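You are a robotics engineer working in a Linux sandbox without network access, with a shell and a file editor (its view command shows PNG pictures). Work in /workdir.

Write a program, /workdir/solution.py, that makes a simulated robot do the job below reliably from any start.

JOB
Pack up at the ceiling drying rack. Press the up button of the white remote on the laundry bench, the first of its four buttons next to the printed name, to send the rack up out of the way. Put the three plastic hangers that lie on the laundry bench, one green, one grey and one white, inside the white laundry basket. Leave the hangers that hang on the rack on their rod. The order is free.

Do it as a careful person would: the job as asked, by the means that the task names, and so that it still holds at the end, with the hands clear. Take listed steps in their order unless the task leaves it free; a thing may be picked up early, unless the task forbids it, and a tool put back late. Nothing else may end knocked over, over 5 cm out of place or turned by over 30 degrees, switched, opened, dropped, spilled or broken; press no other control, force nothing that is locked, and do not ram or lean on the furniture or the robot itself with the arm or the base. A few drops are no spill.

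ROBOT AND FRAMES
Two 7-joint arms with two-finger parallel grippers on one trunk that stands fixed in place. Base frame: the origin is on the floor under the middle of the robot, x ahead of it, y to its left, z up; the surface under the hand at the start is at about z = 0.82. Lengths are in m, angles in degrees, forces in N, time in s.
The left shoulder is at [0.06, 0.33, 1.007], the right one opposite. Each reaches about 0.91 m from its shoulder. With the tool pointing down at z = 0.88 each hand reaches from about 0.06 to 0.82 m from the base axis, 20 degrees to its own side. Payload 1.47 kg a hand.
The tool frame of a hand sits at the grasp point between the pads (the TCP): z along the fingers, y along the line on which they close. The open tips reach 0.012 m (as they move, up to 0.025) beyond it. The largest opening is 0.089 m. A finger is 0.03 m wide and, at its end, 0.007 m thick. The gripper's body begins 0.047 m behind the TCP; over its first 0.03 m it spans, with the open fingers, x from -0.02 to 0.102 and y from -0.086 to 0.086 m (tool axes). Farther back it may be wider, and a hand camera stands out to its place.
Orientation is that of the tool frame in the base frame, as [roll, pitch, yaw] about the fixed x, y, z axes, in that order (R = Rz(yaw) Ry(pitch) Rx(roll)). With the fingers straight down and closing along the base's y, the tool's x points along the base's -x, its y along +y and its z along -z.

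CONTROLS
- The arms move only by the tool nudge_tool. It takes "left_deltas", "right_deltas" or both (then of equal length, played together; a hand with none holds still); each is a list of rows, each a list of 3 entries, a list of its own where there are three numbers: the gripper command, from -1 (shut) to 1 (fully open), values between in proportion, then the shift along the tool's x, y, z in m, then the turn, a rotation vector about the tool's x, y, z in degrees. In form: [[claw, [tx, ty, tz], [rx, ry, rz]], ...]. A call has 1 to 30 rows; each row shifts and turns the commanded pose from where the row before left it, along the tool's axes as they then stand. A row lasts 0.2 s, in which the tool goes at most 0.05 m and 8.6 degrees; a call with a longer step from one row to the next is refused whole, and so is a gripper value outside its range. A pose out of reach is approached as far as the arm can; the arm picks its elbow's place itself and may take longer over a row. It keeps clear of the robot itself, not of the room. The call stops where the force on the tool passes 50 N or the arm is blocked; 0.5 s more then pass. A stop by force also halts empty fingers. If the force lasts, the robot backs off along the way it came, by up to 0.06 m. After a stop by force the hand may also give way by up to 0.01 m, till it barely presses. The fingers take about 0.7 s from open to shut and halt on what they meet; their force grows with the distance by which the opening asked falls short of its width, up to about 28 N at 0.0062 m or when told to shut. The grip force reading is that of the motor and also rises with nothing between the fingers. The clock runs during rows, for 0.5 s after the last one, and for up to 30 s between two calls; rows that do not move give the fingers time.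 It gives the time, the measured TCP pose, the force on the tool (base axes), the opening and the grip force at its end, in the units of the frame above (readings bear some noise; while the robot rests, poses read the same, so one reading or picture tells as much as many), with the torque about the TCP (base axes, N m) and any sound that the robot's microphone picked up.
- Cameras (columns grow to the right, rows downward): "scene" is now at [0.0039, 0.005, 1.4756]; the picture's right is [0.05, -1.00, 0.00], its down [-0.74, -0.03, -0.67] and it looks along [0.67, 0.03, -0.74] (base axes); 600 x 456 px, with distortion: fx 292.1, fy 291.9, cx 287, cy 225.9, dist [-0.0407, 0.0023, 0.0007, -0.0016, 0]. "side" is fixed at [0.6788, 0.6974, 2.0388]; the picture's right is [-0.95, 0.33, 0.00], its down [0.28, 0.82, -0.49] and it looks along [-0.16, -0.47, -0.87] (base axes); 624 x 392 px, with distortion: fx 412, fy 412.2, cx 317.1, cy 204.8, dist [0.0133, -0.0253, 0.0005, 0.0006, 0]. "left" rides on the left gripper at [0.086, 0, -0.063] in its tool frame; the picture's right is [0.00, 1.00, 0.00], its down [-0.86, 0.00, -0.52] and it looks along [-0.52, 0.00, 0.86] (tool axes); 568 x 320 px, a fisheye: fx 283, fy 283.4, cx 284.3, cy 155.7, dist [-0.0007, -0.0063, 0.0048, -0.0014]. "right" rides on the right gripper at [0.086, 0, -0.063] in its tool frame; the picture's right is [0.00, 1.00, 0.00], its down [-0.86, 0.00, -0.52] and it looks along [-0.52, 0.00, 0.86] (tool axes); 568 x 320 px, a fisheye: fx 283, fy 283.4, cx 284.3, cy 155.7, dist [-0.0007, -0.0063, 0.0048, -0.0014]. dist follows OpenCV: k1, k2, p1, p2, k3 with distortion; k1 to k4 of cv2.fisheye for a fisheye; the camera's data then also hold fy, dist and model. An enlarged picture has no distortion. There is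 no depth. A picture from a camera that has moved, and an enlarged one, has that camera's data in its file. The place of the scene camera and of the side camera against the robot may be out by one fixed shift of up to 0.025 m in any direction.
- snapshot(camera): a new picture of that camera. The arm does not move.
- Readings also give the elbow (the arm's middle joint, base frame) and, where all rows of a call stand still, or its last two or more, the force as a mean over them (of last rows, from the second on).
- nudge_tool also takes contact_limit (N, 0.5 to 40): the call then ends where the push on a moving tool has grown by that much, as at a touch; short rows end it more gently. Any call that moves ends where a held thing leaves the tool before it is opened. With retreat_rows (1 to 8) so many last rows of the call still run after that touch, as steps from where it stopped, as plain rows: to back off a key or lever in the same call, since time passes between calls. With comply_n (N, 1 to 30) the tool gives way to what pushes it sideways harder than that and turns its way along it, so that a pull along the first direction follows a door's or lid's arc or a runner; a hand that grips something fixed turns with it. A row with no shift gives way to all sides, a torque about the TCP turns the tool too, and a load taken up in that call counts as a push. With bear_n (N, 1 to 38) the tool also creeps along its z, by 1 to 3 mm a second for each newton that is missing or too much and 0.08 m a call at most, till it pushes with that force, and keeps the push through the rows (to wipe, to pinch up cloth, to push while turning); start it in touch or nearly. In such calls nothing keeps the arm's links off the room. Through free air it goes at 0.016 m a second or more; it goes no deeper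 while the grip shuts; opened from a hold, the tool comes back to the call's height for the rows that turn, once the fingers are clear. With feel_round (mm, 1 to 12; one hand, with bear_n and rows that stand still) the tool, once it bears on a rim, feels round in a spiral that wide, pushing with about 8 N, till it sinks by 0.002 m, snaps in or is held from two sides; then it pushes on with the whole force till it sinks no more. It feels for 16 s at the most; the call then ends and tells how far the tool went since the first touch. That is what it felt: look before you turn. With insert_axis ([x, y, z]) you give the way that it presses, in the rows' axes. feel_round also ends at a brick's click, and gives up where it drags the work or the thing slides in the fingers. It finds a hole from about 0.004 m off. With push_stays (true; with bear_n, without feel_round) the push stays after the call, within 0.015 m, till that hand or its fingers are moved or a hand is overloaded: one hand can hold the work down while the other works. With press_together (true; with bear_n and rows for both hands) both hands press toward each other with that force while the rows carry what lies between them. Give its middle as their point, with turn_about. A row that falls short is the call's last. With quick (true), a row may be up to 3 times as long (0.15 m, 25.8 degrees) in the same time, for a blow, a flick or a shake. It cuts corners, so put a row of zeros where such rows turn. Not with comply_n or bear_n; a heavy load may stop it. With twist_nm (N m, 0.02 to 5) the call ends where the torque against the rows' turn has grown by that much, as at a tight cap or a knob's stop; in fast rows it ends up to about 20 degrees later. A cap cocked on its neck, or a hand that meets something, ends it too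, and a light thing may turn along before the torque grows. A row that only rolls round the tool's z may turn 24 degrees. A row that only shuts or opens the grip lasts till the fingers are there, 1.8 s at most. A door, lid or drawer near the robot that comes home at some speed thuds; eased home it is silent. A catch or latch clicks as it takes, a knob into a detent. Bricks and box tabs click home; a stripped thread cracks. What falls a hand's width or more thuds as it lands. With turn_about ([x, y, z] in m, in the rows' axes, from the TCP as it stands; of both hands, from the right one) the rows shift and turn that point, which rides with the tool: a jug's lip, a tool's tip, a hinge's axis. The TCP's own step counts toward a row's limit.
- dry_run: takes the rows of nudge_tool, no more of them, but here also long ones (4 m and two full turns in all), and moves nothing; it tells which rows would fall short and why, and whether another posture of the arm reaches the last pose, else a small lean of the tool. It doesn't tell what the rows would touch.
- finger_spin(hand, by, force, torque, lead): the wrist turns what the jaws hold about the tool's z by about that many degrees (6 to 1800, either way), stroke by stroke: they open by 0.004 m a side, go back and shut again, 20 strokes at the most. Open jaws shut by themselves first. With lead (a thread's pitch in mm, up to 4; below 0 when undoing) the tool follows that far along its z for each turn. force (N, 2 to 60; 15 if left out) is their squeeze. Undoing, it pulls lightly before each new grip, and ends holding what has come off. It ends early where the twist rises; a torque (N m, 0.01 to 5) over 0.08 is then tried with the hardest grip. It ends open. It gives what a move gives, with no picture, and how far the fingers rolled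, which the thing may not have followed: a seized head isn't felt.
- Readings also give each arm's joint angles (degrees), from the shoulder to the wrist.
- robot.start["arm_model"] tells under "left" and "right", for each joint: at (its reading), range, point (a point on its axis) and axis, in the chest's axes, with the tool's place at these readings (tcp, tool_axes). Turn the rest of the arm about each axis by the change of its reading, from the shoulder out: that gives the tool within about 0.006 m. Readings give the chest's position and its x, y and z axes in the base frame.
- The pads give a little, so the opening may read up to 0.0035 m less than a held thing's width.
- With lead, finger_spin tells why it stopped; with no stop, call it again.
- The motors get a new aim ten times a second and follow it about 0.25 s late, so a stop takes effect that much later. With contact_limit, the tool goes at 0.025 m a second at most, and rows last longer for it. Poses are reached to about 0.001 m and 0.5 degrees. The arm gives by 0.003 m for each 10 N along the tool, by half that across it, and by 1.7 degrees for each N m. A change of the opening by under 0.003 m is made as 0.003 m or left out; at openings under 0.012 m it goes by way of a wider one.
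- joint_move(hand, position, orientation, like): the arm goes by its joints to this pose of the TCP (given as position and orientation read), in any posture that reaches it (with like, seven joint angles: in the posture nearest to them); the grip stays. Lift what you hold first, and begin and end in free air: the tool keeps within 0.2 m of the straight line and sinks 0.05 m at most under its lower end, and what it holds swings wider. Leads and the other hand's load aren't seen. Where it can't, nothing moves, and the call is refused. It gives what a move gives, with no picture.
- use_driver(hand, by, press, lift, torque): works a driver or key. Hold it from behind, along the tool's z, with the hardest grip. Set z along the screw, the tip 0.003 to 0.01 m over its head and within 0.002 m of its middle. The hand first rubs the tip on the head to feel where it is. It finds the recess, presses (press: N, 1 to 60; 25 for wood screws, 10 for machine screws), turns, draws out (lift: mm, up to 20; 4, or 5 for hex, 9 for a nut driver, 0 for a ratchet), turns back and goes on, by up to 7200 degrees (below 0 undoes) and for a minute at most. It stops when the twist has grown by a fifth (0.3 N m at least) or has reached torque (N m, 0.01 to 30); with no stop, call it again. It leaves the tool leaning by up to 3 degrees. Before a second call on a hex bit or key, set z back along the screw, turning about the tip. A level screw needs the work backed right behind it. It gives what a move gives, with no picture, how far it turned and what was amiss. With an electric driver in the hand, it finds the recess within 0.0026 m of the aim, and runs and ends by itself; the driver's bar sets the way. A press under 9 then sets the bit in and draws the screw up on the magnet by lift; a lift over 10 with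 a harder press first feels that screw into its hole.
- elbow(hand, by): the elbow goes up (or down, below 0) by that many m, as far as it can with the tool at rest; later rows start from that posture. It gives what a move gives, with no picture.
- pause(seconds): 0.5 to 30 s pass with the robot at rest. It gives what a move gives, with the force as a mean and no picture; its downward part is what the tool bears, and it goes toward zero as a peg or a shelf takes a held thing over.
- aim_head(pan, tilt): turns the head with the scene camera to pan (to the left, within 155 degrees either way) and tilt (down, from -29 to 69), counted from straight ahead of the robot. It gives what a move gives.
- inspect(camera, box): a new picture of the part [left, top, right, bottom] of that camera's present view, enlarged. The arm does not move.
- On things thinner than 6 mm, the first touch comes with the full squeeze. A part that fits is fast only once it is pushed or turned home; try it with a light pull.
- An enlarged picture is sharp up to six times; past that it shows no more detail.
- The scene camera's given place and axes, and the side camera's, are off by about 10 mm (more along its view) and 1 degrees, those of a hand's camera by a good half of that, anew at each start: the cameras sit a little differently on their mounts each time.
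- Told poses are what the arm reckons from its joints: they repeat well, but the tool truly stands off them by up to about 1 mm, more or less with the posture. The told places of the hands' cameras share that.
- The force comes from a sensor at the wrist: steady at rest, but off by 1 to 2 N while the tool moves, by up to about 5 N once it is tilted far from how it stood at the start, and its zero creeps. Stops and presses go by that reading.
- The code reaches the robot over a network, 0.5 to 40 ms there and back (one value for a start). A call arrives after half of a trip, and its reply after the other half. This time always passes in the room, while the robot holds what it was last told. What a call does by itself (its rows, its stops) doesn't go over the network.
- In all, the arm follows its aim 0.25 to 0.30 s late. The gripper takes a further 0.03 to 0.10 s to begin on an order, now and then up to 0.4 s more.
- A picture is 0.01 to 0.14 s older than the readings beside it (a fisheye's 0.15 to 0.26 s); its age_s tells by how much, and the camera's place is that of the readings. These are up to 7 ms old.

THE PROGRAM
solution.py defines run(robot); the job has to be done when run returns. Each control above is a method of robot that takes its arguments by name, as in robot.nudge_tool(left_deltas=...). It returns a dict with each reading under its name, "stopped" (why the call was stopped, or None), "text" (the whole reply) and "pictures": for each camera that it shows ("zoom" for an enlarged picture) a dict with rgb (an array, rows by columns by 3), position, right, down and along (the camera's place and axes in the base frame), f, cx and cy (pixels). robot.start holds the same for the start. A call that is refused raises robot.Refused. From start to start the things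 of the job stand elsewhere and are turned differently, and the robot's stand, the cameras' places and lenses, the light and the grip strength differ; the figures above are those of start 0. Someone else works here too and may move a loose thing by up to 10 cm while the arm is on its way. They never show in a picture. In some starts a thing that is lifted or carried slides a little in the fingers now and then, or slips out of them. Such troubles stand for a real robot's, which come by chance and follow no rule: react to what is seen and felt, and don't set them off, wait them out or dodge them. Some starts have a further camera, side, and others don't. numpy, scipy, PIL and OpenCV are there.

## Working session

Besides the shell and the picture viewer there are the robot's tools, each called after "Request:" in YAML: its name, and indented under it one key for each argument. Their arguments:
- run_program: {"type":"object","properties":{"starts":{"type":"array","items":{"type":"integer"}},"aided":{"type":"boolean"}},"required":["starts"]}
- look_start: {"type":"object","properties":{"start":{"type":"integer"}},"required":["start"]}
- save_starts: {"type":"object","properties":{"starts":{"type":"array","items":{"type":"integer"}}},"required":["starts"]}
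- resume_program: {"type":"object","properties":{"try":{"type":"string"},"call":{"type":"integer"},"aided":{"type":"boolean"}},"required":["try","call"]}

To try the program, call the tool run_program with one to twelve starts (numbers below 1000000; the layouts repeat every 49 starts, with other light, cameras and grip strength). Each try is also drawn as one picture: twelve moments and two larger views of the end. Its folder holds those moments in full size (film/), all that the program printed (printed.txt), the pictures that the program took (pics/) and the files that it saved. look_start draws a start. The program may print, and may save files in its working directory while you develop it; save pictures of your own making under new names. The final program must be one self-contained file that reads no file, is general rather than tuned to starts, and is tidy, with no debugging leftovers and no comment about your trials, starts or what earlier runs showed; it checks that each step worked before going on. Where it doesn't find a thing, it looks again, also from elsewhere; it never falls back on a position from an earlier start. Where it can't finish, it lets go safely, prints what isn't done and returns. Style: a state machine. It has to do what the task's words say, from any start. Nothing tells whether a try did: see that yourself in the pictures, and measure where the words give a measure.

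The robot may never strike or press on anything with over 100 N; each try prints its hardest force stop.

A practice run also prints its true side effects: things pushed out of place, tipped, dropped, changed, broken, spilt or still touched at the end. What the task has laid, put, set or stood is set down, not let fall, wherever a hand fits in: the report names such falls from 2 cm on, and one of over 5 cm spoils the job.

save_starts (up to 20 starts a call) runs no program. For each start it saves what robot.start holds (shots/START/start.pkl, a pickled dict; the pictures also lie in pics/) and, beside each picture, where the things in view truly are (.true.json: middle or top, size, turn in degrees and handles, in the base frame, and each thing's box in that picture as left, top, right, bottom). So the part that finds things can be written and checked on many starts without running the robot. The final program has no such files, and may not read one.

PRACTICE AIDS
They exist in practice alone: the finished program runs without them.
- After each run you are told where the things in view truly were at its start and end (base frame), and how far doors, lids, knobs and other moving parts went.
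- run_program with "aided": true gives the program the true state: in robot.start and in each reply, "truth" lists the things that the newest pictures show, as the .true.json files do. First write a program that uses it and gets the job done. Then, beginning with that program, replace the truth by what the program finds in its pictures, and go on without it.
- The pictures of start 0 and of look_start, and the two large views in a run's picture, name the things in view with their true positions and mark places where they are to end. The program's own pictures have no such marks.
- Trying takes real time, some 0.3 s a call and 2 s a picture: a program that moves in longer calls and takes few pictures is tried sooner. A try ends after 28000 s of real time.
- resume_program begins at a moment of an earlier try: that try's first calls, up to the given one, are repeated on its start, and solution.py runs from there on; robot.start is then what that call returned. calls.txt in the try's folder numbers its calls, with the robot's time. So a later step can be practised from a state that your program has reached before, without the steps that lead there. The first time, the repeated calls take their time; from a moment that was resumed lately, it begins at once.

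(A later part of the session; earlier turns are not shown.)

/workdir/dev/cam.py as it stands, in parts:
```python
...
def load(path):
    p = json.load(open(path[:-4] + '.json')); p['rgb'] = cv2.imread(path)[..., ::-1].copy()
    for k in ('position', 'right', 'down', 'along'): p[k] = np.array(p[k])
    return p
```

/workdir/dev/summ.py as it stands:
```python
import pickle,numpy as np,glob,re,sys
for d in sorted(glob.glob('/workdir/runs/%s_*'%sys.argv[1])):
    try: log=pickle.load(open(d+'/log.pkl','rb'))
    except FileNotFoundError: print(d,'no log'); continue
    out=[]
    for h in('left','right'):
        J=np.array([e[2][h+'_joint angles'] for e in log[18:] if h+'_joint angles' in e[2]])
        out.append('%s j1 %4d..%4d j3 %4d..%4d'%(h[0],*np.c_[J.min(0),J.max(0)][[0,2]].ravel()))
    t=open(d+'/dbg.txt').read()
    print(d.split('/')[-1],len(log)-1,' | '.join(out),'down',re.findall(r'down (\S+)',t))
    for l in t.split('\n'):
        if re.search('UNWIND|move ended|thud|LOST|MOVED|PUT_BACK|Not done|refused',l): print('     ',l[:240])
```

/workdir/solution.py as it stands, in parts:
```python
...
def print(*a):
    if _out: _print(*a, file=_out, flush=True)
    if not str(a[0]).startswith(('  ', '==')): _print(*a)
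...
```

Request:
run_program:
  starts: [228905,684354,454448,630855,440413,503375,69490,709433,917714,289869,657163,645798]

```text
start 228905: the program ran to its end; ended at 218 s after 119 calls; force stops 0; side effects: none; picture: runs/032_start228905/film.png
truly, at the start (base frame, m): plastic hanger middle [0.518, -0.37, 0.823], turned -87.0 degrees; laundry basket middle [0.558, 0.063, 0.955], turned 3.0 degrees; plastic hanger middle [0.748, -0.348, 0.823], turned -87.0 degrees; plastic hanger middle [0.503, 0.49, 0.823], turned -87.0 degrees
truly, at the end (base frame, m): rack up button middle [0.713, 0.38, 0.836], slid to -0.0 (shut 0.0, open 0.002); plastic hanger middle [0.568, 0.028, 0.834], turned 164.0 degrees; laundry basket middle [0.558, 0.063, 0.955], turned 3.0 degrees; plastic hanger middle [0.571, 0.046, 0.84], turned -177.0 degrees; plastic hanger middle [0.564, 0.075, 0.827], turned 0.0 degrees; rack light button middle [0.638, 0.376, 0.836], slid to -0.0 (shut 0.0, open 0.002); rack down button middle [0.663, 0.378, 0.836], slid to -0.0 (shut 0.0, open 0.002); rack stop button middle [0.688, 0.379, 0.836], slid to -0.0 (shut 0.0, open 0.002); drying rack remote middle [0.679, 0.371, 0.827], turned -87.0 degrees
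truly, parts that move: rack up button slides from 0 (shut) to 2 (open) mm: -0 at the start, -0 to 1.5 on the way, -0 at the end; rack stop button slides from 0 (shut) to 2 (open) mm: -0 at the start, -0 to -0 on the way, -0 at the end; rack down button slides from 0 (shut) to 2 (open) mm: -0 at the start, -0 to -0 on the way, -0 at the end; rack light button slides from 0 (shut) to 2 (open) mm: -0 at the start, -0 to -0 on the way, -0 at the end; fan swing button slides from 0 (shut) to 2 (open) mm: -0 at the start, -0 to -0 on the way, -0 at the end; fan speed button slides from 0 (shut) to 2 (open) mm: -0 at the start, -0 to -0 on the way, -0 at the end; fan remote power button slides from 0 (shut) to 2 (open) mm: -0 at the start, -0 to -0 on the way, -0 at the end; peg jaw turns from 0 (shut) to 16 (open) degrees: -0 at the start, -0 to -0 on the way, -0 at the end
The rack is up and the hangers lie in the basket.

start 684354: the program ran to its end; ended at 213 s after 118 calls; force stops 0; side effects: none; picture: runs/032_start684354/film.png
truly, at the start (base frame, m): plastic hanger middle [0.509, -0.427, 0.823], turned -92.0 degrees; laundry basket middle [0.558, -0.021, 0.958], turned 28.0 degrees; plastic hanger middle [0.766, -0.456, 0.823], turned -90.0 degrees; plastic hanger middle [0.447, 0.505, 0.823], turned -85.0 degrees
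truly, at the end (base frame, m): rack up button middle [0.662, 0.401, 0.836], slid to -0.0 (shut 0.0, open 0.002); plastic hanger middle [0.564, -0.032, 0.833], turned -153.0 degrees; laundry basket middle [0.561, -0.024, 0.955], turned 29.0 degrees; plastic hanger middle [0.552, -0.009, 0.84], turned 27.0 degrees; plastic hanger middle [0.567, -0.001, 0.827], turned 28.0 degrees; rack light button middle [0.587, 0.395, 0.836], slid to -0.0 (shut 0.0, open 0.002); rack down button middle [0.612, 0.397, 0.836], slid to -0.0 (shut 0.0, open 0.002); rack stop button middle [0.637, 0.399, 0.836], slid to -0.0 (shut 0.0, open 0.002); drying rack remote middle [0.629, 0.39, 0.827], turned -85.0 degrees
truly, parts that move: rack up button slides from 0 (shut) to 2 (open) mm: -0 at the start, -0 to 1.5 on the way, -0 at the end; rack stop button slides from 0 (shut) to 2 (open) mm: -0 at the start, -0 to -0 on the way, -0 at the end; rack down button slides from 0 (shut) to 2 (open) mm: -0 at the start, -0 to -0 on the way, -0 at the end; rack light button slides from 0 (shut) to 2 (open) mm: -0 at the start, -0 to -0 on the way, -0 at the end; fan swing button slides from 0 (shut) to 2 (open) mm: -0 at the start, -0 to -0 on the way, -0 at the end; fan speed button slides from 0 (shut) to 2 (open) mm: -0 at the start, -0 to -0 on the way, -0 at the end; fan remote power button slides from 0 (shut) to 2 (open) mm: -0 at the start, -0 to -0 on the way, -0 at the end; peg jaw turns from 0 (shut) to 16 (open) degrees: -0 at the start, -0 to -0 on the way, -0 at the end
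The rack is up and the hangers lie in the basket.

start 454448: the program ran to its end; ended at 214 s after 120 calls; force stops 0; side effects: none; picture: runs/032_start454448/film.png
truly, at the start (base frame, m): plastic hanger middle [0.49, -0.494, 0.823], turned -93.0 degrees; laundry basket middle [0.741, -0.074, 0.955], turned 177.0 degrees; plastic hanger middle [0.72, -0.496, 0.823], turned -93.0 degrees; plastic hanger middle [0.564, 0.363, 0.823], turned -93.0 degrees
truly, at the end (base frame, m): rack up button middle [0.764, 0.231, 0.836], slid to -0.0 (shut 0.0, open 0.002); plastic hanger middle [0.747, -0.096, 0.833], turned 175.0 degrees; laundry basket middle [0.742, -0.075, 0.955], turned 177.0 degrees; plastic hanger middle [0.743, -0.091, 0.839], turned 176.0 degrees; plastic hanger middle [0.748, -0.094, 0.827], turned 176.0 degrees
truly, parts that move: rack up button slides from 0 (shut) to 2 (open) mm: -0 at the start, -0 to 1.5 on the way, -0 at the end; rack stop button slides from 0 (shut) to 2 (open) mm: -0 at the start, -0 to -0 on the way, -0 at the end; rack down button slides from 0 (shut) to 2 (open) mm: -0 at the start, -0 to -0 on the way, -0 at the end; rack light button slides from 0 (shut) to 2 (open) mm: -0 at the start, -0 to -0 on the way, -0 at the end; fan swing button slides from 0 (shut) to 2 (open) mm: -0 at the start, -0 to -0 on the way, -0 at the end; fan speed button slides from 0 (shut) to 2 (open) mm: -0 at the start, -0 to -0 on the way, -0 at the end; fan remote power button slides from 0 (shut) to 2 (open) mm: -0 at the start, -0 to -0 on the way, -0 at the end; peg jaw turns from 0 (shut) to 16 (open) degrees: -0 at the start, -0 to -0 on the way, -0 at the end
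The rack is up and the hangers lie in the basket.

start 630855: the program ran to its end; ended at 217 s after 119 calls; force stops 0; side effects: none; picture: runs/032_start630855/film.png
truly, at the start (base frame, m): rack up button middle [0.658, 0.333, 0.836], slid to -0.0 (shut 0.0, open 0.002); plastic hanger middle [0.502, -0.426, 0.823], turned -84.0 degrees; laundry basket middle [0.518, 0.009, 0.955], turned 6.0 degrees; plastic hanger middle [0.729, -0.391, 0.823], turned -84.0 degrees; plastic hanger middle [0.44, 0.433, 0.823], turned -84.0 degrees
truly, at the end (base frame, m): rack up button middle [0.657, 0.333, 0.836], slid to -0.0 (shut 0.0, open 0.002); plastic hanger middle [0.517, -0.011, 0.834], turned -170.0 degrees; laundry basket middle [0.518, 0.009, 0.955], turned 6.0 degrees; plastic hanger middle [0.512, -0.01, 0.84], turned -175.0 degrees; plastic hanger middle [0.513, 0.024, 0.827], turned 2.0 degrees; rack light button middle [0.583, 0.325, 0.836], slid to -0.0 (shut 0.0, open 0.002); rack down button middle [0.608, 0.328, 0.836], slid to -0.0 (shut 0.0, open 0.002); rack stop button middle [0.633, 0.331, 0.836], slid to -0.0 (shut 0.0, open 0.002); drying rack remote middle [0.625, 0.322, 0.827], turned -84.0 degrees
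truly, parts that move: rack up button slides from 0 (shut) to 2 (open) mm: -0 at the start, -0 to 1.5 on the way, -0 at the end; rack light button slides from 0 (shut) to 2 (open) mm: -0 at the start, -0 to -0 on the way, -0 at the end; rack down button slides from 0 (shut) to 2 (open) mm: -0 at the start, -0 to -0 on the way, -0 at the end; rack stop button slides from 0 (shut) to 2 (open) mm: -0 at the start, -0 to -0 on the way, -0 at the end; fan swing button slides from 0 (shut) to 2 (open) mm: -0 at the start, -0 to -0 on the way, -0 at the end; fan speed button slides from 0 (shut) to 2 (open) mm: -0 at the start, -0 to -0 on the way, -0 at the end; fan remote power button slides from 0 (shut) to 2 (open) mm: -0 at the start, -0 to -0 on the way, -0 at the end; peg jaw turns from 0 (shut) to 16 (open) degrees: -0 at the start, -0 to -0 on the way, -0 at the end
The rack is up and the hangers lie in the basket.

start 440413: the program ran to its end; ended at 220 s after 119 calls; force stops 0; side effects: none; picture: runs/032_start440413/film.png
truly, at the start (base frame, m): rack up button middle [0.76, 0.334, 0.836], slid to -0.0 (shut 0.0, open 0.002); plastic hanger middle [0.503, -0.397, 0.823], turned -92.0 degrees; laundry basket middle [0.619, 0.029, 0.955], turned 179.0 degrees; plastic hanger middle [0.733, -0.393, 0.823], turned -92.0 degrees; plastic hanger middle [0.557, 0.462, 0.823], turned -92.0 degrees
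truly, at the end (base frame, m): rack up button middle [0.76, 0.334, 0.836], slid to -0.0 (shut 0.0, open 0.002); plastic hanger middle [0.621, 0.013, 0.834], turned 178.0 degrees; laundry basket middle [0.619, 0.029, 0.955], turned 179.0 degrees; plastic hanger middle [0.619, 0.014, 0.84], turned 178.0 degrees; plastic hanger middle [0.626, 0.042, 0.827], turned -1.0 degrees; rack light button middle [0.685, 0.336, 0.836], slid to -0.0 (shut 0.0, open 0.002); rack down button middle [0.71, 0.336, 0.836], slid to -0.0 (shut 0.0, open 0.002)
truly, parts that move: rack up button slides from 0 (shut) to 2 (open) mm: -0 at the start, -0 to 1.3 on the way, -0 at the end; rack light button slides from 0 (shut) to 2 (open) mm: -0 at the start, -0 to -0 on the way, -0 at the end; rack down button slides from 0 (shut) to 2 (open) mm: -0 at the start, -0 to -0 on the way, -0 at the end; rack stop button slides from 0 (shut) to 2 (open) mm: -0 at the start, -0 to -0 on the way, -0 at the end; fan swing button slides from 0 (shut) to 2 (open) mm: -0 at the start, -0 to -0 on the way, -0 at the end; fan speed button slides from 0 (shut) to 2 (open) mm: -0 at the start, -0 to -0 on the way, -0 at the end; fan remote power button slides from 0 (shut) to 2 (open) mm: -0 at the start, -0 to -0 on the way, -0 at the end; peg jaw turns from 0 (shut) to 16 (open) degrees: -0 at the start, -0 to -0 on the way, -0 at the end
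The rack is up and the hangers lie in the basket.

start 503375: the program ran to its end; ended at 210 s after 118 calls; force stops 0; side effects: none; picture: runs/032_start503375/film.png
truly, at the start (base frame, m): rack up button middle [0.677, 0.351, 0.836], slid to -0.0 (shut 0.0, open 0.002); plastic hanger middle [0.514, -0.406, 0.823], turned -84.0 degrees; laundry basket middle [0.534, 0.028, 0.955], turned 6.0 degrees; plastic hanger middle [0.742, -0.374, 0.823], turned -84.0 degrees; plastic hanger middle [0.46, 0.452, 0.823], turned -84.0 degrees
truly, at the end (base frame, m): rack up button middle [0.676, 0.35, 0.836], slid to -0.0 (shut 0.0, open 0.002); plastic hanger middle [0.544, 0.014, 0.834], turned -173.0 degrees; laundry basket middle [0.534, 0.028, 0.955], turned 6.0 degrees; plastic hanger middle [0.545, 0.014, 0.84], turned -174.0 degrees; plastic hanger middle [0.534, 0.045, 0.827], turned 2.0 degrees; rack light button middle [0.601, 0.343, 0.836], slid to -0.0 (shut 0.0, open 0.002); rack down button middle [0.626, 0.346, 0.836], slid to -0.0 (shut 0.0, open 0.002); rack stop button middle [0.651, 0.348, 0.836], slid to -0.0 (shut 0.0, open 0.002); drying rack remote middle [0.643, 0.339, 0.827], turned -85.0 degrees
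truly, parts that move: rack up button slides from 0 (shut) to 2 (open) mm: -0 at the start, -0 to 1.5 on the way, -0 at the end; rack light button slides from 0 (shut) to 2 (open) mm: -0 at the start, -0 to -0 on the way, -0 at the end; rack down button slides from 0 (shut) to 2 (open) mm: -0 at the start, -0 to -0 on the way, -0 at the end; rack stop button slides from 0 (shut) to 2 (open) mm: -0 at the start, -0 to -0 on the way, -0 at the end; fan swing button slides from 0 (shut) to 2 (open) mm: -0 at the start, -0 to -0 on the way, -0 at the end; fan speed button slides from 0 (shut) to 2 (open) mm: -0 at the start, -0 to -0 on the way, -0 at the end; fan remote power button slides from 0 (shut) to 2 (open) mm: -0 at the start, -0 to -0 on the way, -0 at the end; peg jaw turns from 0 (shut) to 16 (open) degrees: -0 at the start, -0 to -0 on the way, -0 at the end
The rack is up and the hangers lie in the basket.

start 69490: the program ran to its end; ended at 117 s after 49 calls; force stops 0; side effects: spray tipped; plastic hanger was pushed out of place; plastic hanger was pushed out of place; basket was pushed out of place; wire hanger was pushed out of place; plastic hanger was pushed out of place; picture: runs/032_start69490/film.png
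truly, at the start (base frame, m): rack up button middle [0.625, 0.422, 0.836], slid to -0.0 (shut 0.0, open 0.002); plastic hanger middle [0.468, -0.337, 0.823], turned -84.0 degrees; laundry basket middle [0.504, 0.036, 1.028], turned 165.0 degrees; plastic hanger middle [0.696, -0.303, 0.823], turned -84.0 degrees; plastic hanger middle [0.406, 0.521, 0.823], turned -84.0 degrees; rack light button middle [0.55, 0.414, 0.836], slid to -0.0 (shut 0.0, open 0.002); rack down button middle [0.575, 0.417, 0.836], slid to -0.0 (shut 0.0, open 0.002); drying rack remote middle [0.592, 0.41, 0.827], turned -84.0 degrees; rack stop button middle [0.6, 0.419, 0.836], slid to -0.0 (shut 0.0, open 0.002)
truly, at the end (base frame, m): rack up button middle [0.625, 0.422, 0.836], slid to -0.0 (shut 0.0, open 0.002); plastic hanger middle [0.468, -0.337, 0.823], turned -84.0 degrees; laundry basket middle [-0.149, 0.462, 0.157], turned -49.0 degrees; plastic hanger middle [0.696, -0.303, 0.823], turned -84.0 degrees; plastic hanger middle [0.406, 0.521, 0.823], turned -84.0 degrees; rack light button middle [0.55, 0.414, 0.836], slid to -0.0 (shut 0.0, open 0.002); rack down button middle [0.575, 0.417, 0.836], slid to -0.0 (shut 0.0, open 0.002); rack stop button middle [0.6, 0.419, 0.836], slid to -0.0 (shut 0.0, open 0.002); drying rack remote middle [0.592, 0.41, 0.827], turned -84.0 degrees; clothes peg middle [0.726, -0.479, 0.825], turned -9.0 degrees; peg jaw middle [0.732, -0.472, 0.825], turned to -0.0 degrees (shut 0.0, open 16.0)
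truly, parts that move: rack up button slides from 0 (shut) to 2 (open) mm: -0 at the start, -0 to 1.5 on the way, -0 at the end; rack light button slides from 0 (shut) to 2 (open) mm: -0 at the start, -0 to -0 on the way, -0 at the end; rack down button slides from 0 (shut) to 2 (open) mm: -0 at the start, -0 to -0 on the way, -0 at the end; rack stop button slides from 0 (shut) to 2 (open) mm: -0 at the start, -0 to -0 on the way, -0 at the end; peg jaw turns from 0 (shut) to 16 (open) degrees: -0 at the start, -0 to -0 on the way, -0 at the end; fan swing button slides from 0 (shut) to 2 (open) mm: -0 at the start, -0 to -0 on the way, -0 at the end; fan speed button slides from 0 (shut) to 2 (open) mm: -0 at the start, -0 to -0 on the way, -0 at the end; fan remote power button slides from 0 (shut) to 2 (open) mm: -0 at the start, -0 to -0 on the way, -0 at the end
Not done: no upright basket was found, so the hangers still lie on the bench.

start 709433: the program ran to its end; ended at 212 s after 118 calls; force stops 0; side effects: none; picture: runs/032_start709433/film.png
truly, at the start (base frame, m): plastic hanger middle [0.399, -0.479, 0.823], turned -94.0 degrees; laundry basket middle [0.569, -0.054, 0.955], turned 174.0 degrees; plastic hanger middle [0.629, -0.486, 0.823], turned -94.0 degrees; plastic hanger middle [0.493, 0.376, 0.823], turned -94.0 degrees
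truly, at the end (base frame, m): rack up button middle [0.688, 0.239, 0.836], slid to -0.0 (shut 0.0, open 0.002); plastic hanger middle [0.568, -0.07, 0.84], turned 174.0 degrees; laundry basket middle [0.569, -0.054, 0.955], turned 174.0 degrees; plastic hanger middle [0.572, -0.069, 0.834], turned 175.0 degrees; plastic hanger middle [0.577, -0.039, 0.827], turned -4.0 degrees; peg jaw middle [0.634, -0.659, 0.825], turned to -0.0 degrees (shut 0.0, open 16.0); rack light button middle [0.613, 0.245, 0.836], slid to -0.0 (shut 0.0, open 0.002); clothes peg middle [0.627, -0.665, 0.825], turned -19.0 degrees; rack down button middle [0.638, 0.243, 0.836], slid to -0.0 (shut 0.0, open 0.002)
truly, parts that move: peg jaw turns from 0 (shut) to 16 (open) degrees: -0 at the start, -0 to -0 on the way, -0 at the end; rack up button slides from 0 (shut) to 2 (open) mm: -0 at the start, -0 to 1.5 on the way, -0 at the end; rack stop button slides from 0 (shut) to 2 (open) mm: -0 at the start, -0 to -0 on the way, -0 at the end; rack down button slides from 0 (shut) to 2 (open) mm: -0 at the start, -0 to -0 on the way, -0 at the end; rack light button slides from 0 (shut) to 2 (open) mm: -0 at the start, -0 to -0 on the way, -0 at the end; fan swing button slides from 0 (shut) to 2 (open) mm: -0 at the start, -0 to -0 on the way, -0 at the end; fan speed button slides from 0 (shut) to 2 (open) mm: -0 at the start, -0 to -0 on the way, -0 at the end; fan remote power button slides from 0 (shut) to 2 (open) mm: -0 at the start, -0 to -0 on the way, -0 at the end
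The rack is up and the hangers lie in the basket.

start 917714: the program ran to its end; ended at 213 s after 119 calls; force stops 0; side effects: none; picture: runs/032_start917714/film.png
truly, at the start (base frame, m): rack up button middle [0.693, 0.273, 0.836], slid to -0.0 (shut 0.0, open 0.002); plastic hanger middle [0.436, -0.458, 0.823], turned -92.0 degrees; laundry basket middle [0.51, -0.03, 0.955], turned -2.0 degrees; plastic hanger middle [0.666, -0.455, 0.823], turned -92.0 degrees; plastic hanger middle [0.489, 0.4, 0.823], turned -92.0 degrees
truly, at the end (base frame, m): rack up button middle [0.691, 0.273, 0.836], slid to -0.0 (shut 0.0, open 0.002); plastic hanger middle [0.51, -0.043, 0.834], turned -178.0 degrees; laundry basket middle [0.51, -0.03, 0.955], turned -2.0 degrees; plastic hanger middle [0.511, -0.045, 0.84], turned -179.0 degrees; plastic hanger middle [0.507, -0.016, 0.827], turned 0.0 degrees; rack light button middle [0.616, 0.275, 0.836], slid to -0.0 (shut 0.0, open 0.002); rack down button middle [0.641, 0.274, 0.836], slid to -0.0 (shut 0.0, open 0.002); rack stop button middle [0.666, 0.273, 0.836], slid to -0.0 (shut 0.0, open 0.002); peg jaw middle [0.679, -0.628, 0.825], turned to -0.0 degrees (shut 0.0, open 16.0); clothes peg middle [0.673, -0.633, 0.825], turned -17.0 degrees; drying rack remote middle [0.657, 0.266, 0.827], turned -92.0 degrees
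truly, parts that move: rack up button slides from 0 (shut) to 2 (open) mm: -0 at the start, -0 to 1.5 on the way, -0 at the end; rack light button slides from 0 (shut) to 2 (open) mm: -0 at the start, -0 to -0 on the way, -0 at the end; rack down button slides from 0 (shut) to 2 (open) mm: -0 at the start, -0 to -0 on the way, -0 at the end; rack stop button slides from 0 (shut) to 2 (open) mm: -0 at the start, -0 to -0 on the way, -0 at the end; peg jaw turns from 0 (shut) to 16 (open) degrees: -0 at the start, -0 to -0 on the way, -0 at the end; fan swing button slides from 0 (shut) to 2 (open) mm: -0 at the start, -0 to -0 on the way, -0 at the end; fan speed button slides from 0 (shut) to 2 (open) mm: -0 at the start, -0 to -0 on the way, -0 at the end; fan remote power button slides from 0 (shut) to 2 (open) mm: -0 at the start, -0 to -0 on the way, -0 at the end
The rack is up and the hangers lie in the basket.

start 289869: the program ran to its end; ended at 216 s after 122 calls; force stops 0; side effects: none; picture: runs/032_start289869/film.png
truly, at the start (base frame, m): rack up button middle [0.697, 0.31, 0.836], slid to -0.0 (shut 0.0, open 0.002); plastic hanger middle [0.486, -0.436, 0.823], turned -88.0 degrees; laundry basket middle [0.534, -0.004, 0.955], turned 2.0 degrees; plastic hanger middle [0.716, -0.418, 0.823], turned -88.0 degrees; plastic hanger middle [0.486, 0.425, 0.823], turned -88.0 degrees
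truly, at the end (base frame, m): rack up button middle [0.695, 0.31, 0.836], slid to -0.0 (shut 0.0, open 0.002); plastic hanger middle [0.54, -0.018, 0.834], turned -177.0 degrees; laundry basket middle [0.534, -0.004, 0.955], turned 2.0 degrees; plastic hanger middle [0.538, -0.016, 0.84], turned -180.0 degrees; plastic hanger middle [0.538, 0.014, 0.827], turned 3.0 degrees; rack light button middle [0.62, 0.307, 0.836], slid to -0.0 (shut 0.0, open 0.002); rack down button middle [0.645, 0.308, 0.836], slid to -0.0 (shut 0.0, open 0.002); rack stop button middle [0.67, 0.309, 0.836], slid to -0.0 (shut 0.0, open 0.002); drying rack remote middle [0.662, 0.301, 0.827], turned -88.0 degrees
truly, parts that move: rack up button slides from 0 (shut) to 2 (open) mm: -0 at the start, -0 to 1.5 on the way, -0 at the end; rack light button slides from 0 (shut) to 2 (open) mm: -0 at the start, -0 to -0 on the way, -0 at the end; rack down button slides from 0 (shut) to 2 (open) mm: -0 at the start, -0 to -0 on the way, -0 at the end; rack stop button slides from 0 (shut) to 2 (open) mm: -0 at the start, -0 to -0 on the way, -0 at the end; fan swing button slides from 0 (shut) to 2 (open) mm: -0 at the start, -0 to -0 on the way, -0 at the end; fan speed button slides from 0 (shut) to 2 (open) mm: -0 at the start, -0 to -0 on the way, -0 at the end; fan remote power button slides from 0 (shut) to 2 (open) mm: -0 at the start, -0 to -0 on the way, -0 at the end; peg jaw turns from 0 (shut) to 16 (open) degrees: -0 at the start, -0 to -0 on the way, -0 at the end
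The rack is up and the hangers lie in the basket.

start 657163: the program ran to its end; ended at 209 s after 119 calls; force stops 0; side effects: none; picture: runs/032_start657163/film.png
truly, at the start (base frame, m): plastic hanger middle [0.475, -0.453, 0.823], turned -94.0 degrees; laundry basket middle [0.569, -0.029, 0.955], turned -4.0 degrees; plastic hanger middle [0.705, -0.46, 0.823], turned -94.0 degrees; plastic hanger middle [0.568, 0.402, 0.823], turned -94.0 degrees
truly, at the end (base frame, m): rack up button middle [0.765, 0.265, 0.836], slid to -0.0 (shut 0.0, open 0.002); plastic hanger middle [0.57, -0.044, 0.834], turned 174.0 degrees; laundry basket middle [0.569, -0.029, 0.955], turned -4.0 degrees; plastic hanger middle [0.568, -0.043, 0.84], turned 175.0 degrees; plastic hanger middle [0.565, -0.013, 0.827], turned -2.0 degrees
truly, parts that move: rack up button slides from 0 (shut) to 2 (open) mm: -0 at the start, -0 to 1.5 on the way, -0 at the end; rack stop button slides from 0 (shut) to 2 (open) mm: -0 at the start, -0 to -0 on the way, -0 at the end; rack down button slides from 0 (shut) to 2 (open) mm: -0 at the start, -0 to -0 on the way, -0 at the end; rack light button slides from 0 (shut) to 2 (open) mm: -0 at the start, -0 to -0 on the way, -0 at the end; fan swing button slides from 0 (shut) to 2 (open) mm: -0 at the start, -0 to -0 on the way, -0 at the end; fan speed button slides from 0 (shut) to 2 (open) mm: -0 at the start, -0 to -0 on the way, -0 at the end; fan remote power button slides from 0 (shut) to 2 (open) mm: -0 at the start, -0 to -0 on the way, -0 at the end; peg jaw turns from 0 (shut) to 16 (open) degrees: -0 at the start, -0 to -0 on the way, -0 at the end
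The rack is up and the hangers lie in the basket.

start 645798: the simulator could not run this start; take another
```

```bash
cd /workdir/dev && python summ.py 032
```

```text
032_start228905 119 l j1  -12..  25 j3  -15..   4 | r j1  -24..  36 j3  -33..  26 down ['0.0079', '-0.0004', '0.0023']
         UNWIND right [31.2, -16.1, -33.5, 98.3, -24.3, 94.5, 86.5] [-24.7, -13.3, 11.6, 99.2, -12.3, 90.4, 76.0]
032_start289869 122 l j1  -23..  20 j3  -12..  31 | r j1  -21..  26 j3  -23..  23 down ['-0.0072', '0.0266', '0.0063', '0.0274']
032_start440413 119 l j1  -14..  31 j3  -16..   5 | r j1  -16..  35 j3  -19..  13 down ['0.0014', '0.0040', '0.0113']
032_start454448 120 l j1  -12..  27 j3    0..  22 | r j1  -25..  25 j3  -19..  11 down ['0.0066', '0.0041', '0.0094']
         UNWIND left [-22.7, -40.6, 22.6, 108.7, 4.7, 109.0, 86.4] [-0.6, -36.2, 12.1, 108.8, -2.9, 108.8, 98.1]
         UNWIND right [13.0, -13.6, -19.7, 98.5, -19.7, 93.0, 82.6] [-24.6, -13.1, 11.5, 99.0, -12.2, 90.7, 76.2]
         move ended left None [ 0.66  -0.06   0.858 -0.34  -0.02  -0.03 ] [ 0.655 -0.059  0.841 -0.346 -0.008 -0.012] ints allow a turn about the tool's z of: [200.0, -170.0]
         move ended left None [ 0.656 -0.059  0.882 -0.339 -0.006 -0.007] [ 0.66  -0.061  0.899 -0.339 -0.018 -0.029] , 1.3041]
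032_start503375 118 l j1  -19..  22 j3  -10..  12 | r j1  -17..  33 j3  -18..  19 down ['0.0083', '-0.0002', '0.0058']
032_start630855 119 l j1  -24..  23 j3   -7..  18 | r j1  -20..  32 j3  -16..  10 down ['0.0102', '0.0101', '0.0154']
032_start657163 119 l j1  -29..  24 j3    1..  29 | r j1  -30..  40 j3  -53..  25 down ['-0.0002', '0.0048', '0.0125']
         UNWIND right [16.1, -14.5, -22.3, 99.3, -20.2, 92.1, 83.0] [-23.7, -13.6, 10.2, 99.8, -11.8, 89.6, 75.7]
032_start684354 118 l j1  -13..  29 j3  -30..  26 | r j1  -22..  17 j3  -15..  28 down ['-0.0006', '0.0052', '0.0127']
032_start69490 49 l j1  -34..   0 j3   -1..  24 | r j1    2..  42 j3  -14..   7 down []
         [1 1.2] heard: thud, thud, thud, thud
         move ended left stopped in row 1 (left hand): the arm was blocked; the command [ 0.258  0.573  1.359 -0.808  1.917  0.97 ] [ 0.348  0.408  1.132 -0.051 -0.16  -0.09 ] 
         [2 7.7] heard: thud, thud
         UNWIND left [-28.0, -42.2, 24.7, 108.8, 6.9, 109.1, 83.4] [-0.4, -36.3, 11.9, 109.0, -2.7, 108.4, 98.4]
      Not done: no upright basket was found, so the hangers still lie on the bench.
032_start709433 118 l j1  -25..  27 j3   -9..  26 | r j1  -23..  23 j3  -54..  18 down ['-0.0082', '0.0016', '0.0182']
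032_start917714 119 l j1  -26..  20 j3   -8..  37 | r j1  -24..  38 j3  -29..  10 down ['-0.0013', '0.0134', '0.0201']
         UNWIND right [25.1, -15.5, -29.2, 98.8, -22.5, 93.6, 85.2] [-24.0, -13.6, 10.7, 99.6, -12.0, 90.0, 76.0]
```

View /workdir/runs/032_start69490/film.png

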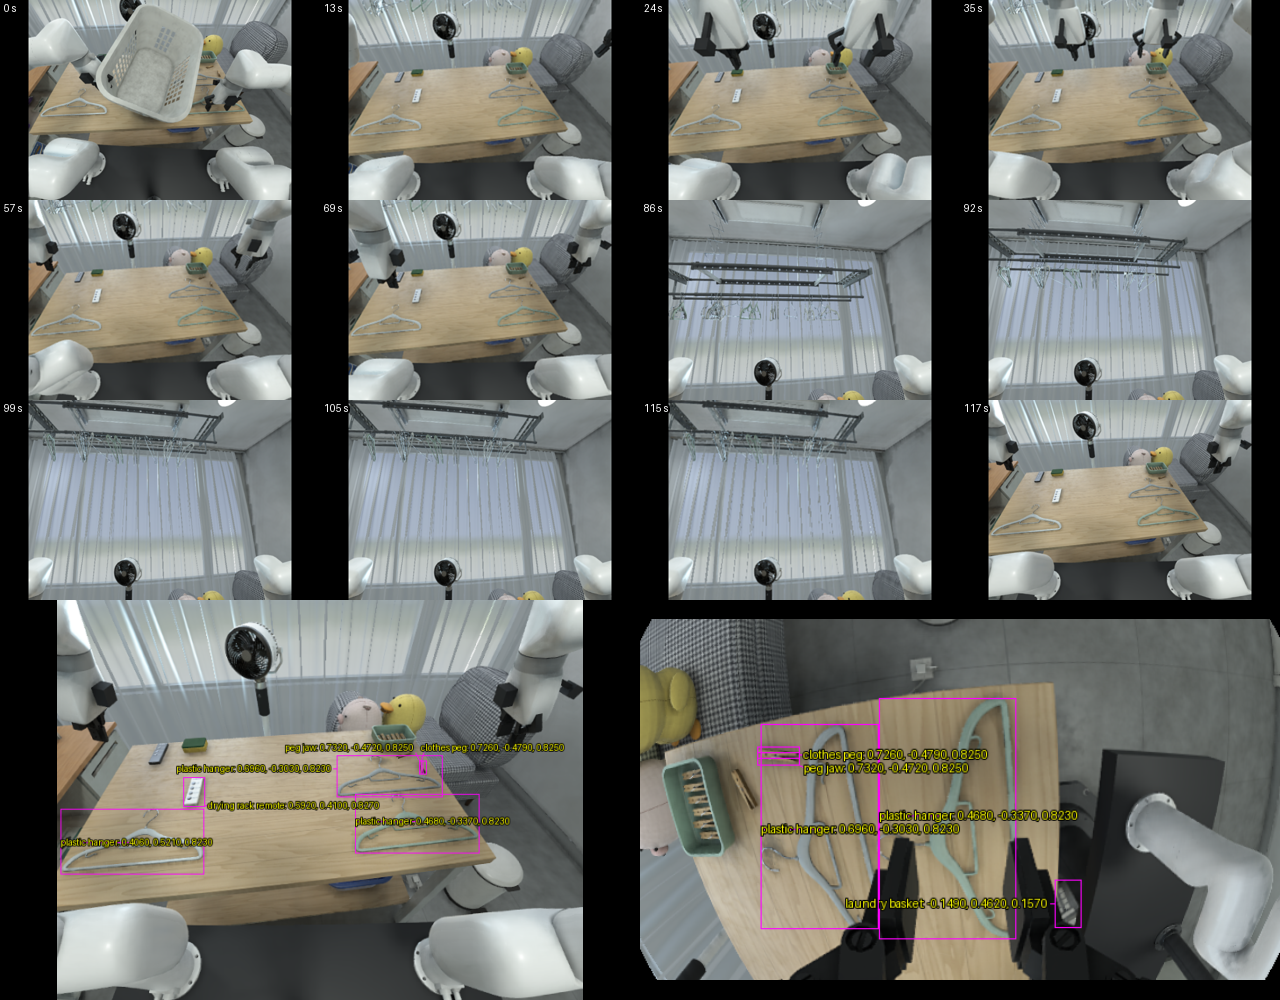

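```bash
cd /workdir/runs && cat 015_start8/solution.py; cut -c1-220 015_start8/printed.txt; python - <<'E'
import pickle
log=pickle.load(open('032_start69490/log.pkl','rb'))
for e in log[:3]:
    r=e[2]; print(e[0],r['time'],r['left_position'],r['left_orientation'],r['left_contact_force'],r['left_finger_gap'],r.get('stopped'))
log=pickle.load(open('032_start289869/log.pkl','rb'))
for i,e in enumerate(log):
    if e[3] in('SET_DOWN','RELEASE') and e[0]=='nudge_tool':
        h=[k for k in e[1] if 'deltas' in k][0].split('_')[0]; r=e[2]
        print(i,e[3],h,r[h+'_position'],r[h+'_orientation'],r[h+'_contact_force'],r[h+'_wrist_torque'],r[h+'_finger_gap'],str(r['stopped'])[:40],r.get('heard'))
E
grep -E "held|down|site|room|SET_DOWN" 032_start289869/dbg.txt | cut -c1-150
```

```text
import numpy as np
def show(n,r):
    b=[t for t in r.get('truth') or [] if 'basket' in t['name']]
    print(n,r.get('time'),r.get('left_position'),r.get('left_orientation'),r.get('left_contact_force'),r.get('left_finger_gap'),r.get('heard'),r.get('stopped'),[(t['centre'],t['yaw'],t['tilt']) for t in b])
def run(robot):
    show('start',robot.start)
    for i in range(3):
        show('pause',robot.pause(seconds=0.5)); show('snap',robot.snapshot(camera='scene'))
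    show('shut',robot.nudge_tool(left_deltas=[[-1,[0,0,0],[0,0,0]]]*3)); show('snap',robot.snapshot(camera='scene'))
    show('pause',robot.pause(seconds=1)); show('snap',robot.snapshot(camera='scene'))
start 0.0 [0.3472, 0.2586, 1.0464] [171.1, -5.6, -2.5] [1.8, 1.7, 0.1] 0.0424 None None [([0.504, 0.036, 1.028], 165.0, 24)]
pause 1.2 [0.2493, 0.5693, 1.3338] [-18.6, 52.5, 93.4] [-2.4, -0.2, -12.5] 0.0032 thud, thud, thud, thud stopped (left hand): the arm was blocked; the commanded pose is now the measured one [([-0.923, -0.232, 0.234], -71
snap None None None None None None None [([-0.923, -0.232, 0.234], -71.0, 30)]
pause 2.2 [0.2064, 0.5604, 1.4642] [-53.2, 46.5, 65.3] [-1.5, 0.0, 0.1] 0.0032 None None [([-0.827, -0.489, 0.272], -106.0, 74)]
snap None None None None None None None [([-0.827, -0.489, 0.272], -106.0, 74)]
pause 3.2 [0.2061, 0.5599, 1.464] [-53.2, 46.5, 65.2] [-1.4, 0.1, 0.2] 0.0032 None None [([-0.934, -0.146, 0.193], -89.0, 43)]
snap None None None None None None None [([-0.935, -0.146, 0.193], -89.0, 43)]
shut 4.3 [0.2062, 0.5599, 1.464] [-53.2, 46.5, 65.2] [-1.2, 0.1, 0.1] 0.0032 None None [([-1.049, -0.148, 0.165], -89.0, 77)]
snap None None None None None None None [([-1.049, -0.148, 0.165], -89.0, 77)]
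pause 5.8 [0.2062, 0.5599, 1.464] [-53.2, 46.5, 65.2] [-1.3, 0.1, 0.1] 0.0032 None None [([-1.049, -0.148, 0.165], -89.0, 77)]
snap None None None None None None None [([-1.049, -0.148, 0.165], -89.0, 77)]
start 0.0 [0.3479, 0.2585, 1.0466] [171.1, -5.6, -2.5] [1.8, 2.0, 0.4] 0.0423 None
nudge_tool 1.2 [0.2577, 0.5727, 1.3587] [-24.0, 53.3, 87.8] [1.7, 0.5, -11.0] 0.0032 stopped in row 1 (left hand): the arm was blocked; the commanded pose is now the measured one
nudge_tool 7.7 [0.2226, 0.5628, 1.4577] [-49.9, 48.6, 66.4] [0.2, 0.4, 0.4] 0.0032 None
50 SET_DOWN left [0.4482, -0.0201, 0.9015] [-177.8, -5.5, 17.5] [0.0, 0.0, 0.0] [0.01, 0.06, 0.0] 0.0139 None None
51 SET_DOWN left [0.4484, -0.0194, 0.851] [-178.0, -5.7, 17.6] [0.1, 0.1, 1.0] [-0.05, -0.22, 0.06] 0.0139 stopped in row 15 (left hand): the force None
52 RELEASE left [0.4483, -0.0194, 0.8511] [-178.0, -5.7, 17.6] [0.0, 0.4, 0.7] [-0.02, 0.04, 0.01] 0.026 None None
53 RELEASE left [0.4477, -0.0197, 0.8911] [-178.0, -5.7, 17.6] [0.1, -0.3, 0.1] [0.05, 0.02, 0.01] 0.026 None None
76 SET_DOWN right [0.4485, 0.0002, 0.8851] [-176.4, 2.2, -12.4] [0.3, -0.2, -0.3] [0.01, 0.08, 0.01] 0.0139 None None
77 SET_DOWN right [0.4499, 0.0005, 0.8718] [-176.4, 1.9, -12.3] [0.1, -0.3, 0.6] [0.01, -0.11, 0.0] 0.0139 stopped in row 6 (right hand): the force None
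80 SET_DOWN right [0.4455, 0.0058, 0.9043] [179.9, -0.7, -13.0] [0.3, -0.1, -0.3] [0.0, 0.1, 0.0] 0.0139 None None
81 SET_DOWN right [0.446, 0.0061, 0.8583] [-179.7, -1.4, -13.1] [0.2, 0.0, -0.1] [-0.02, 0.03, 0.0] 0.0139 stopped in row 14 (right hand): the forc None
82 RELEASE right [0.4461, 0.0062, 0.8584] [-179.8, -0.9, -13.1] [0.0, -0.2, 0.1] [0.03, 0.0, 0.01] 0.026 None None
83 RELEASE right [0.4458, 0.0057, 0.8986] [-179.8, -0.9, -13.1] [0.4, 0.1, 0.2] [-0.01, 0.06, 0.01] 0.026 None None
106 SET_DOWN right [0.4461, 0.0092, 0.9358] [-179.4, -2.2, -14.9] [0.0, -0.2, -0.4] [0.01, 0.04, 0.01] 0.0139 None None
107 SET_DOWN right [0.4455, 0.0103, 0.8746] [-179.4, -2.4, -14.9] [0.0, -0.1, 0.3] [-0.03, -0.1, 0.0] 0.0139 stopped in row 18 (right hand): the forc None
108 RELEASE right [0.4455, 0.0104, 0.8748] [-179.4, -2.5, -14.9] [0.1, 0.0, 0.0] [0.0, 0.01, 0.01] 0.026 None None
109 RELEASE right [0.4449, 0.01, 0.9152] [-179.4, -2.5, -14.9] [0.1, 0.0, 0.1] [0.01, 0.02, 0.0] 0.026 None None
   site [-0.094 -0.027] 0 [0.74, 0.0, 0.0] [(array([ 0.489,  0.42 ,  0.832,  4.748,  0.016, -0.082]), '')]
   held [ 0.09   0.002 -0.026  6.011 -0.012  0.019] 0.68 0.0139 
   held [ 0.09   0.002 -0.025  6.007 -0.011 -0.014] 0.50 0.0139 
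   room 0.024 [0.318 0.881]
== 94.8 SET_DOWN left
   held [ 0.087 -0.    -0.041  6.016 -0.044  0.113] 0.61 0.0139 
   room 0.022 [ 3.498 -4.302]
   down -0.0072 0.0139 
   site [ 0.094 -0.027] 3.141592653589793 [0.7, 0.0, 0.0] [(array([ 0.486, -0.434,  0.825,  4.758, -0.005, -0.043]), '')]
   held [ 0.092 -0.001 -0.027  3.413 -0.003  0.022] 0.65 0.0139 
   held [ 0.094  0.    -0.028  3.465 -0.031  0.046] 0.47 0.0139 
   room 0.025 [ 0.095 -0.303]
== 137.5 SET_DOWN right
   held [ 0.089  0.001 -0.015  3.402 -0.07  -0.039] 0.43 0.0139 
   room 0.024 [3.977 1.157]
   down 0.0266 0.0139 
== 142.1 SET_DOWN right
   held [ 0.09  -0.002 -0.031  3.406 -0.006  0.065] 0.43 0.0139 
   room 0.016 [-0.148 -1.111]
   down 0.0063 0.0139 
   site [ 0.094 -0.027] 3.141592653589793 [0.7, 0.0, 0.0] [(array([ 0.715, -0.416,  0.826,  4.756, -0.006, -0.057]), '')]
   held [ 0.092 -0.001 -0.026  3.414  0.007  0.007] 0.68 0.0139 
   held [ 0.088 -0.    -0.038  3.426 -0.027  0.085] 0.57 0.0139 
   room 0.013 [ 0.128 -2.038]
== 187.1 SET_DOWN right
   held [ 0.087 -0.003 -0.039  3.44  -0.057  0.208] 0.43 0.0139 
   room 0.029 [ 0.026 -2.467]
   down 0.0274 0.0139 
```

```bash
cd /workdir && python -c "
import random
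s=random.SystemRandom().sample(range(1000,1000000),47)
for i in (0,11,23,35): t=s[i:i+(11 if i==0 else 12)]; print(t,[x%49 for x in t])"
```

```text
[779181, 966143, 252951, 374383, 616329, 181996, 298121, 962933, 728376, 828797, 850484] [32, 10, 13, 23, 7, 10, 5, 34, 40, 11, 40]
[743581, 259981, 680635, 798383, 730259, 398817, 632604, 151931, 961303, 611149, 299117, 898546] [6, 36, 25, 26, 12, 6, 14, 31, 21, 21, 21, 33]
[488452, 128442, 23292, 3609, 218065, 955306, 272279, 509818, 420907, 858302, 577050, 669853] [20, 13, 17, 32, 15, 2, 35, 22, 46, 18, 26, 23]
[219622, 369799, 495763, 571199, 671672, 877628, 762242, 681768, 953470, 431316, 181982, 233753] [4, 45, 30, 6, 29, 38, 47, 31, 28, 18, 45, 23]
```

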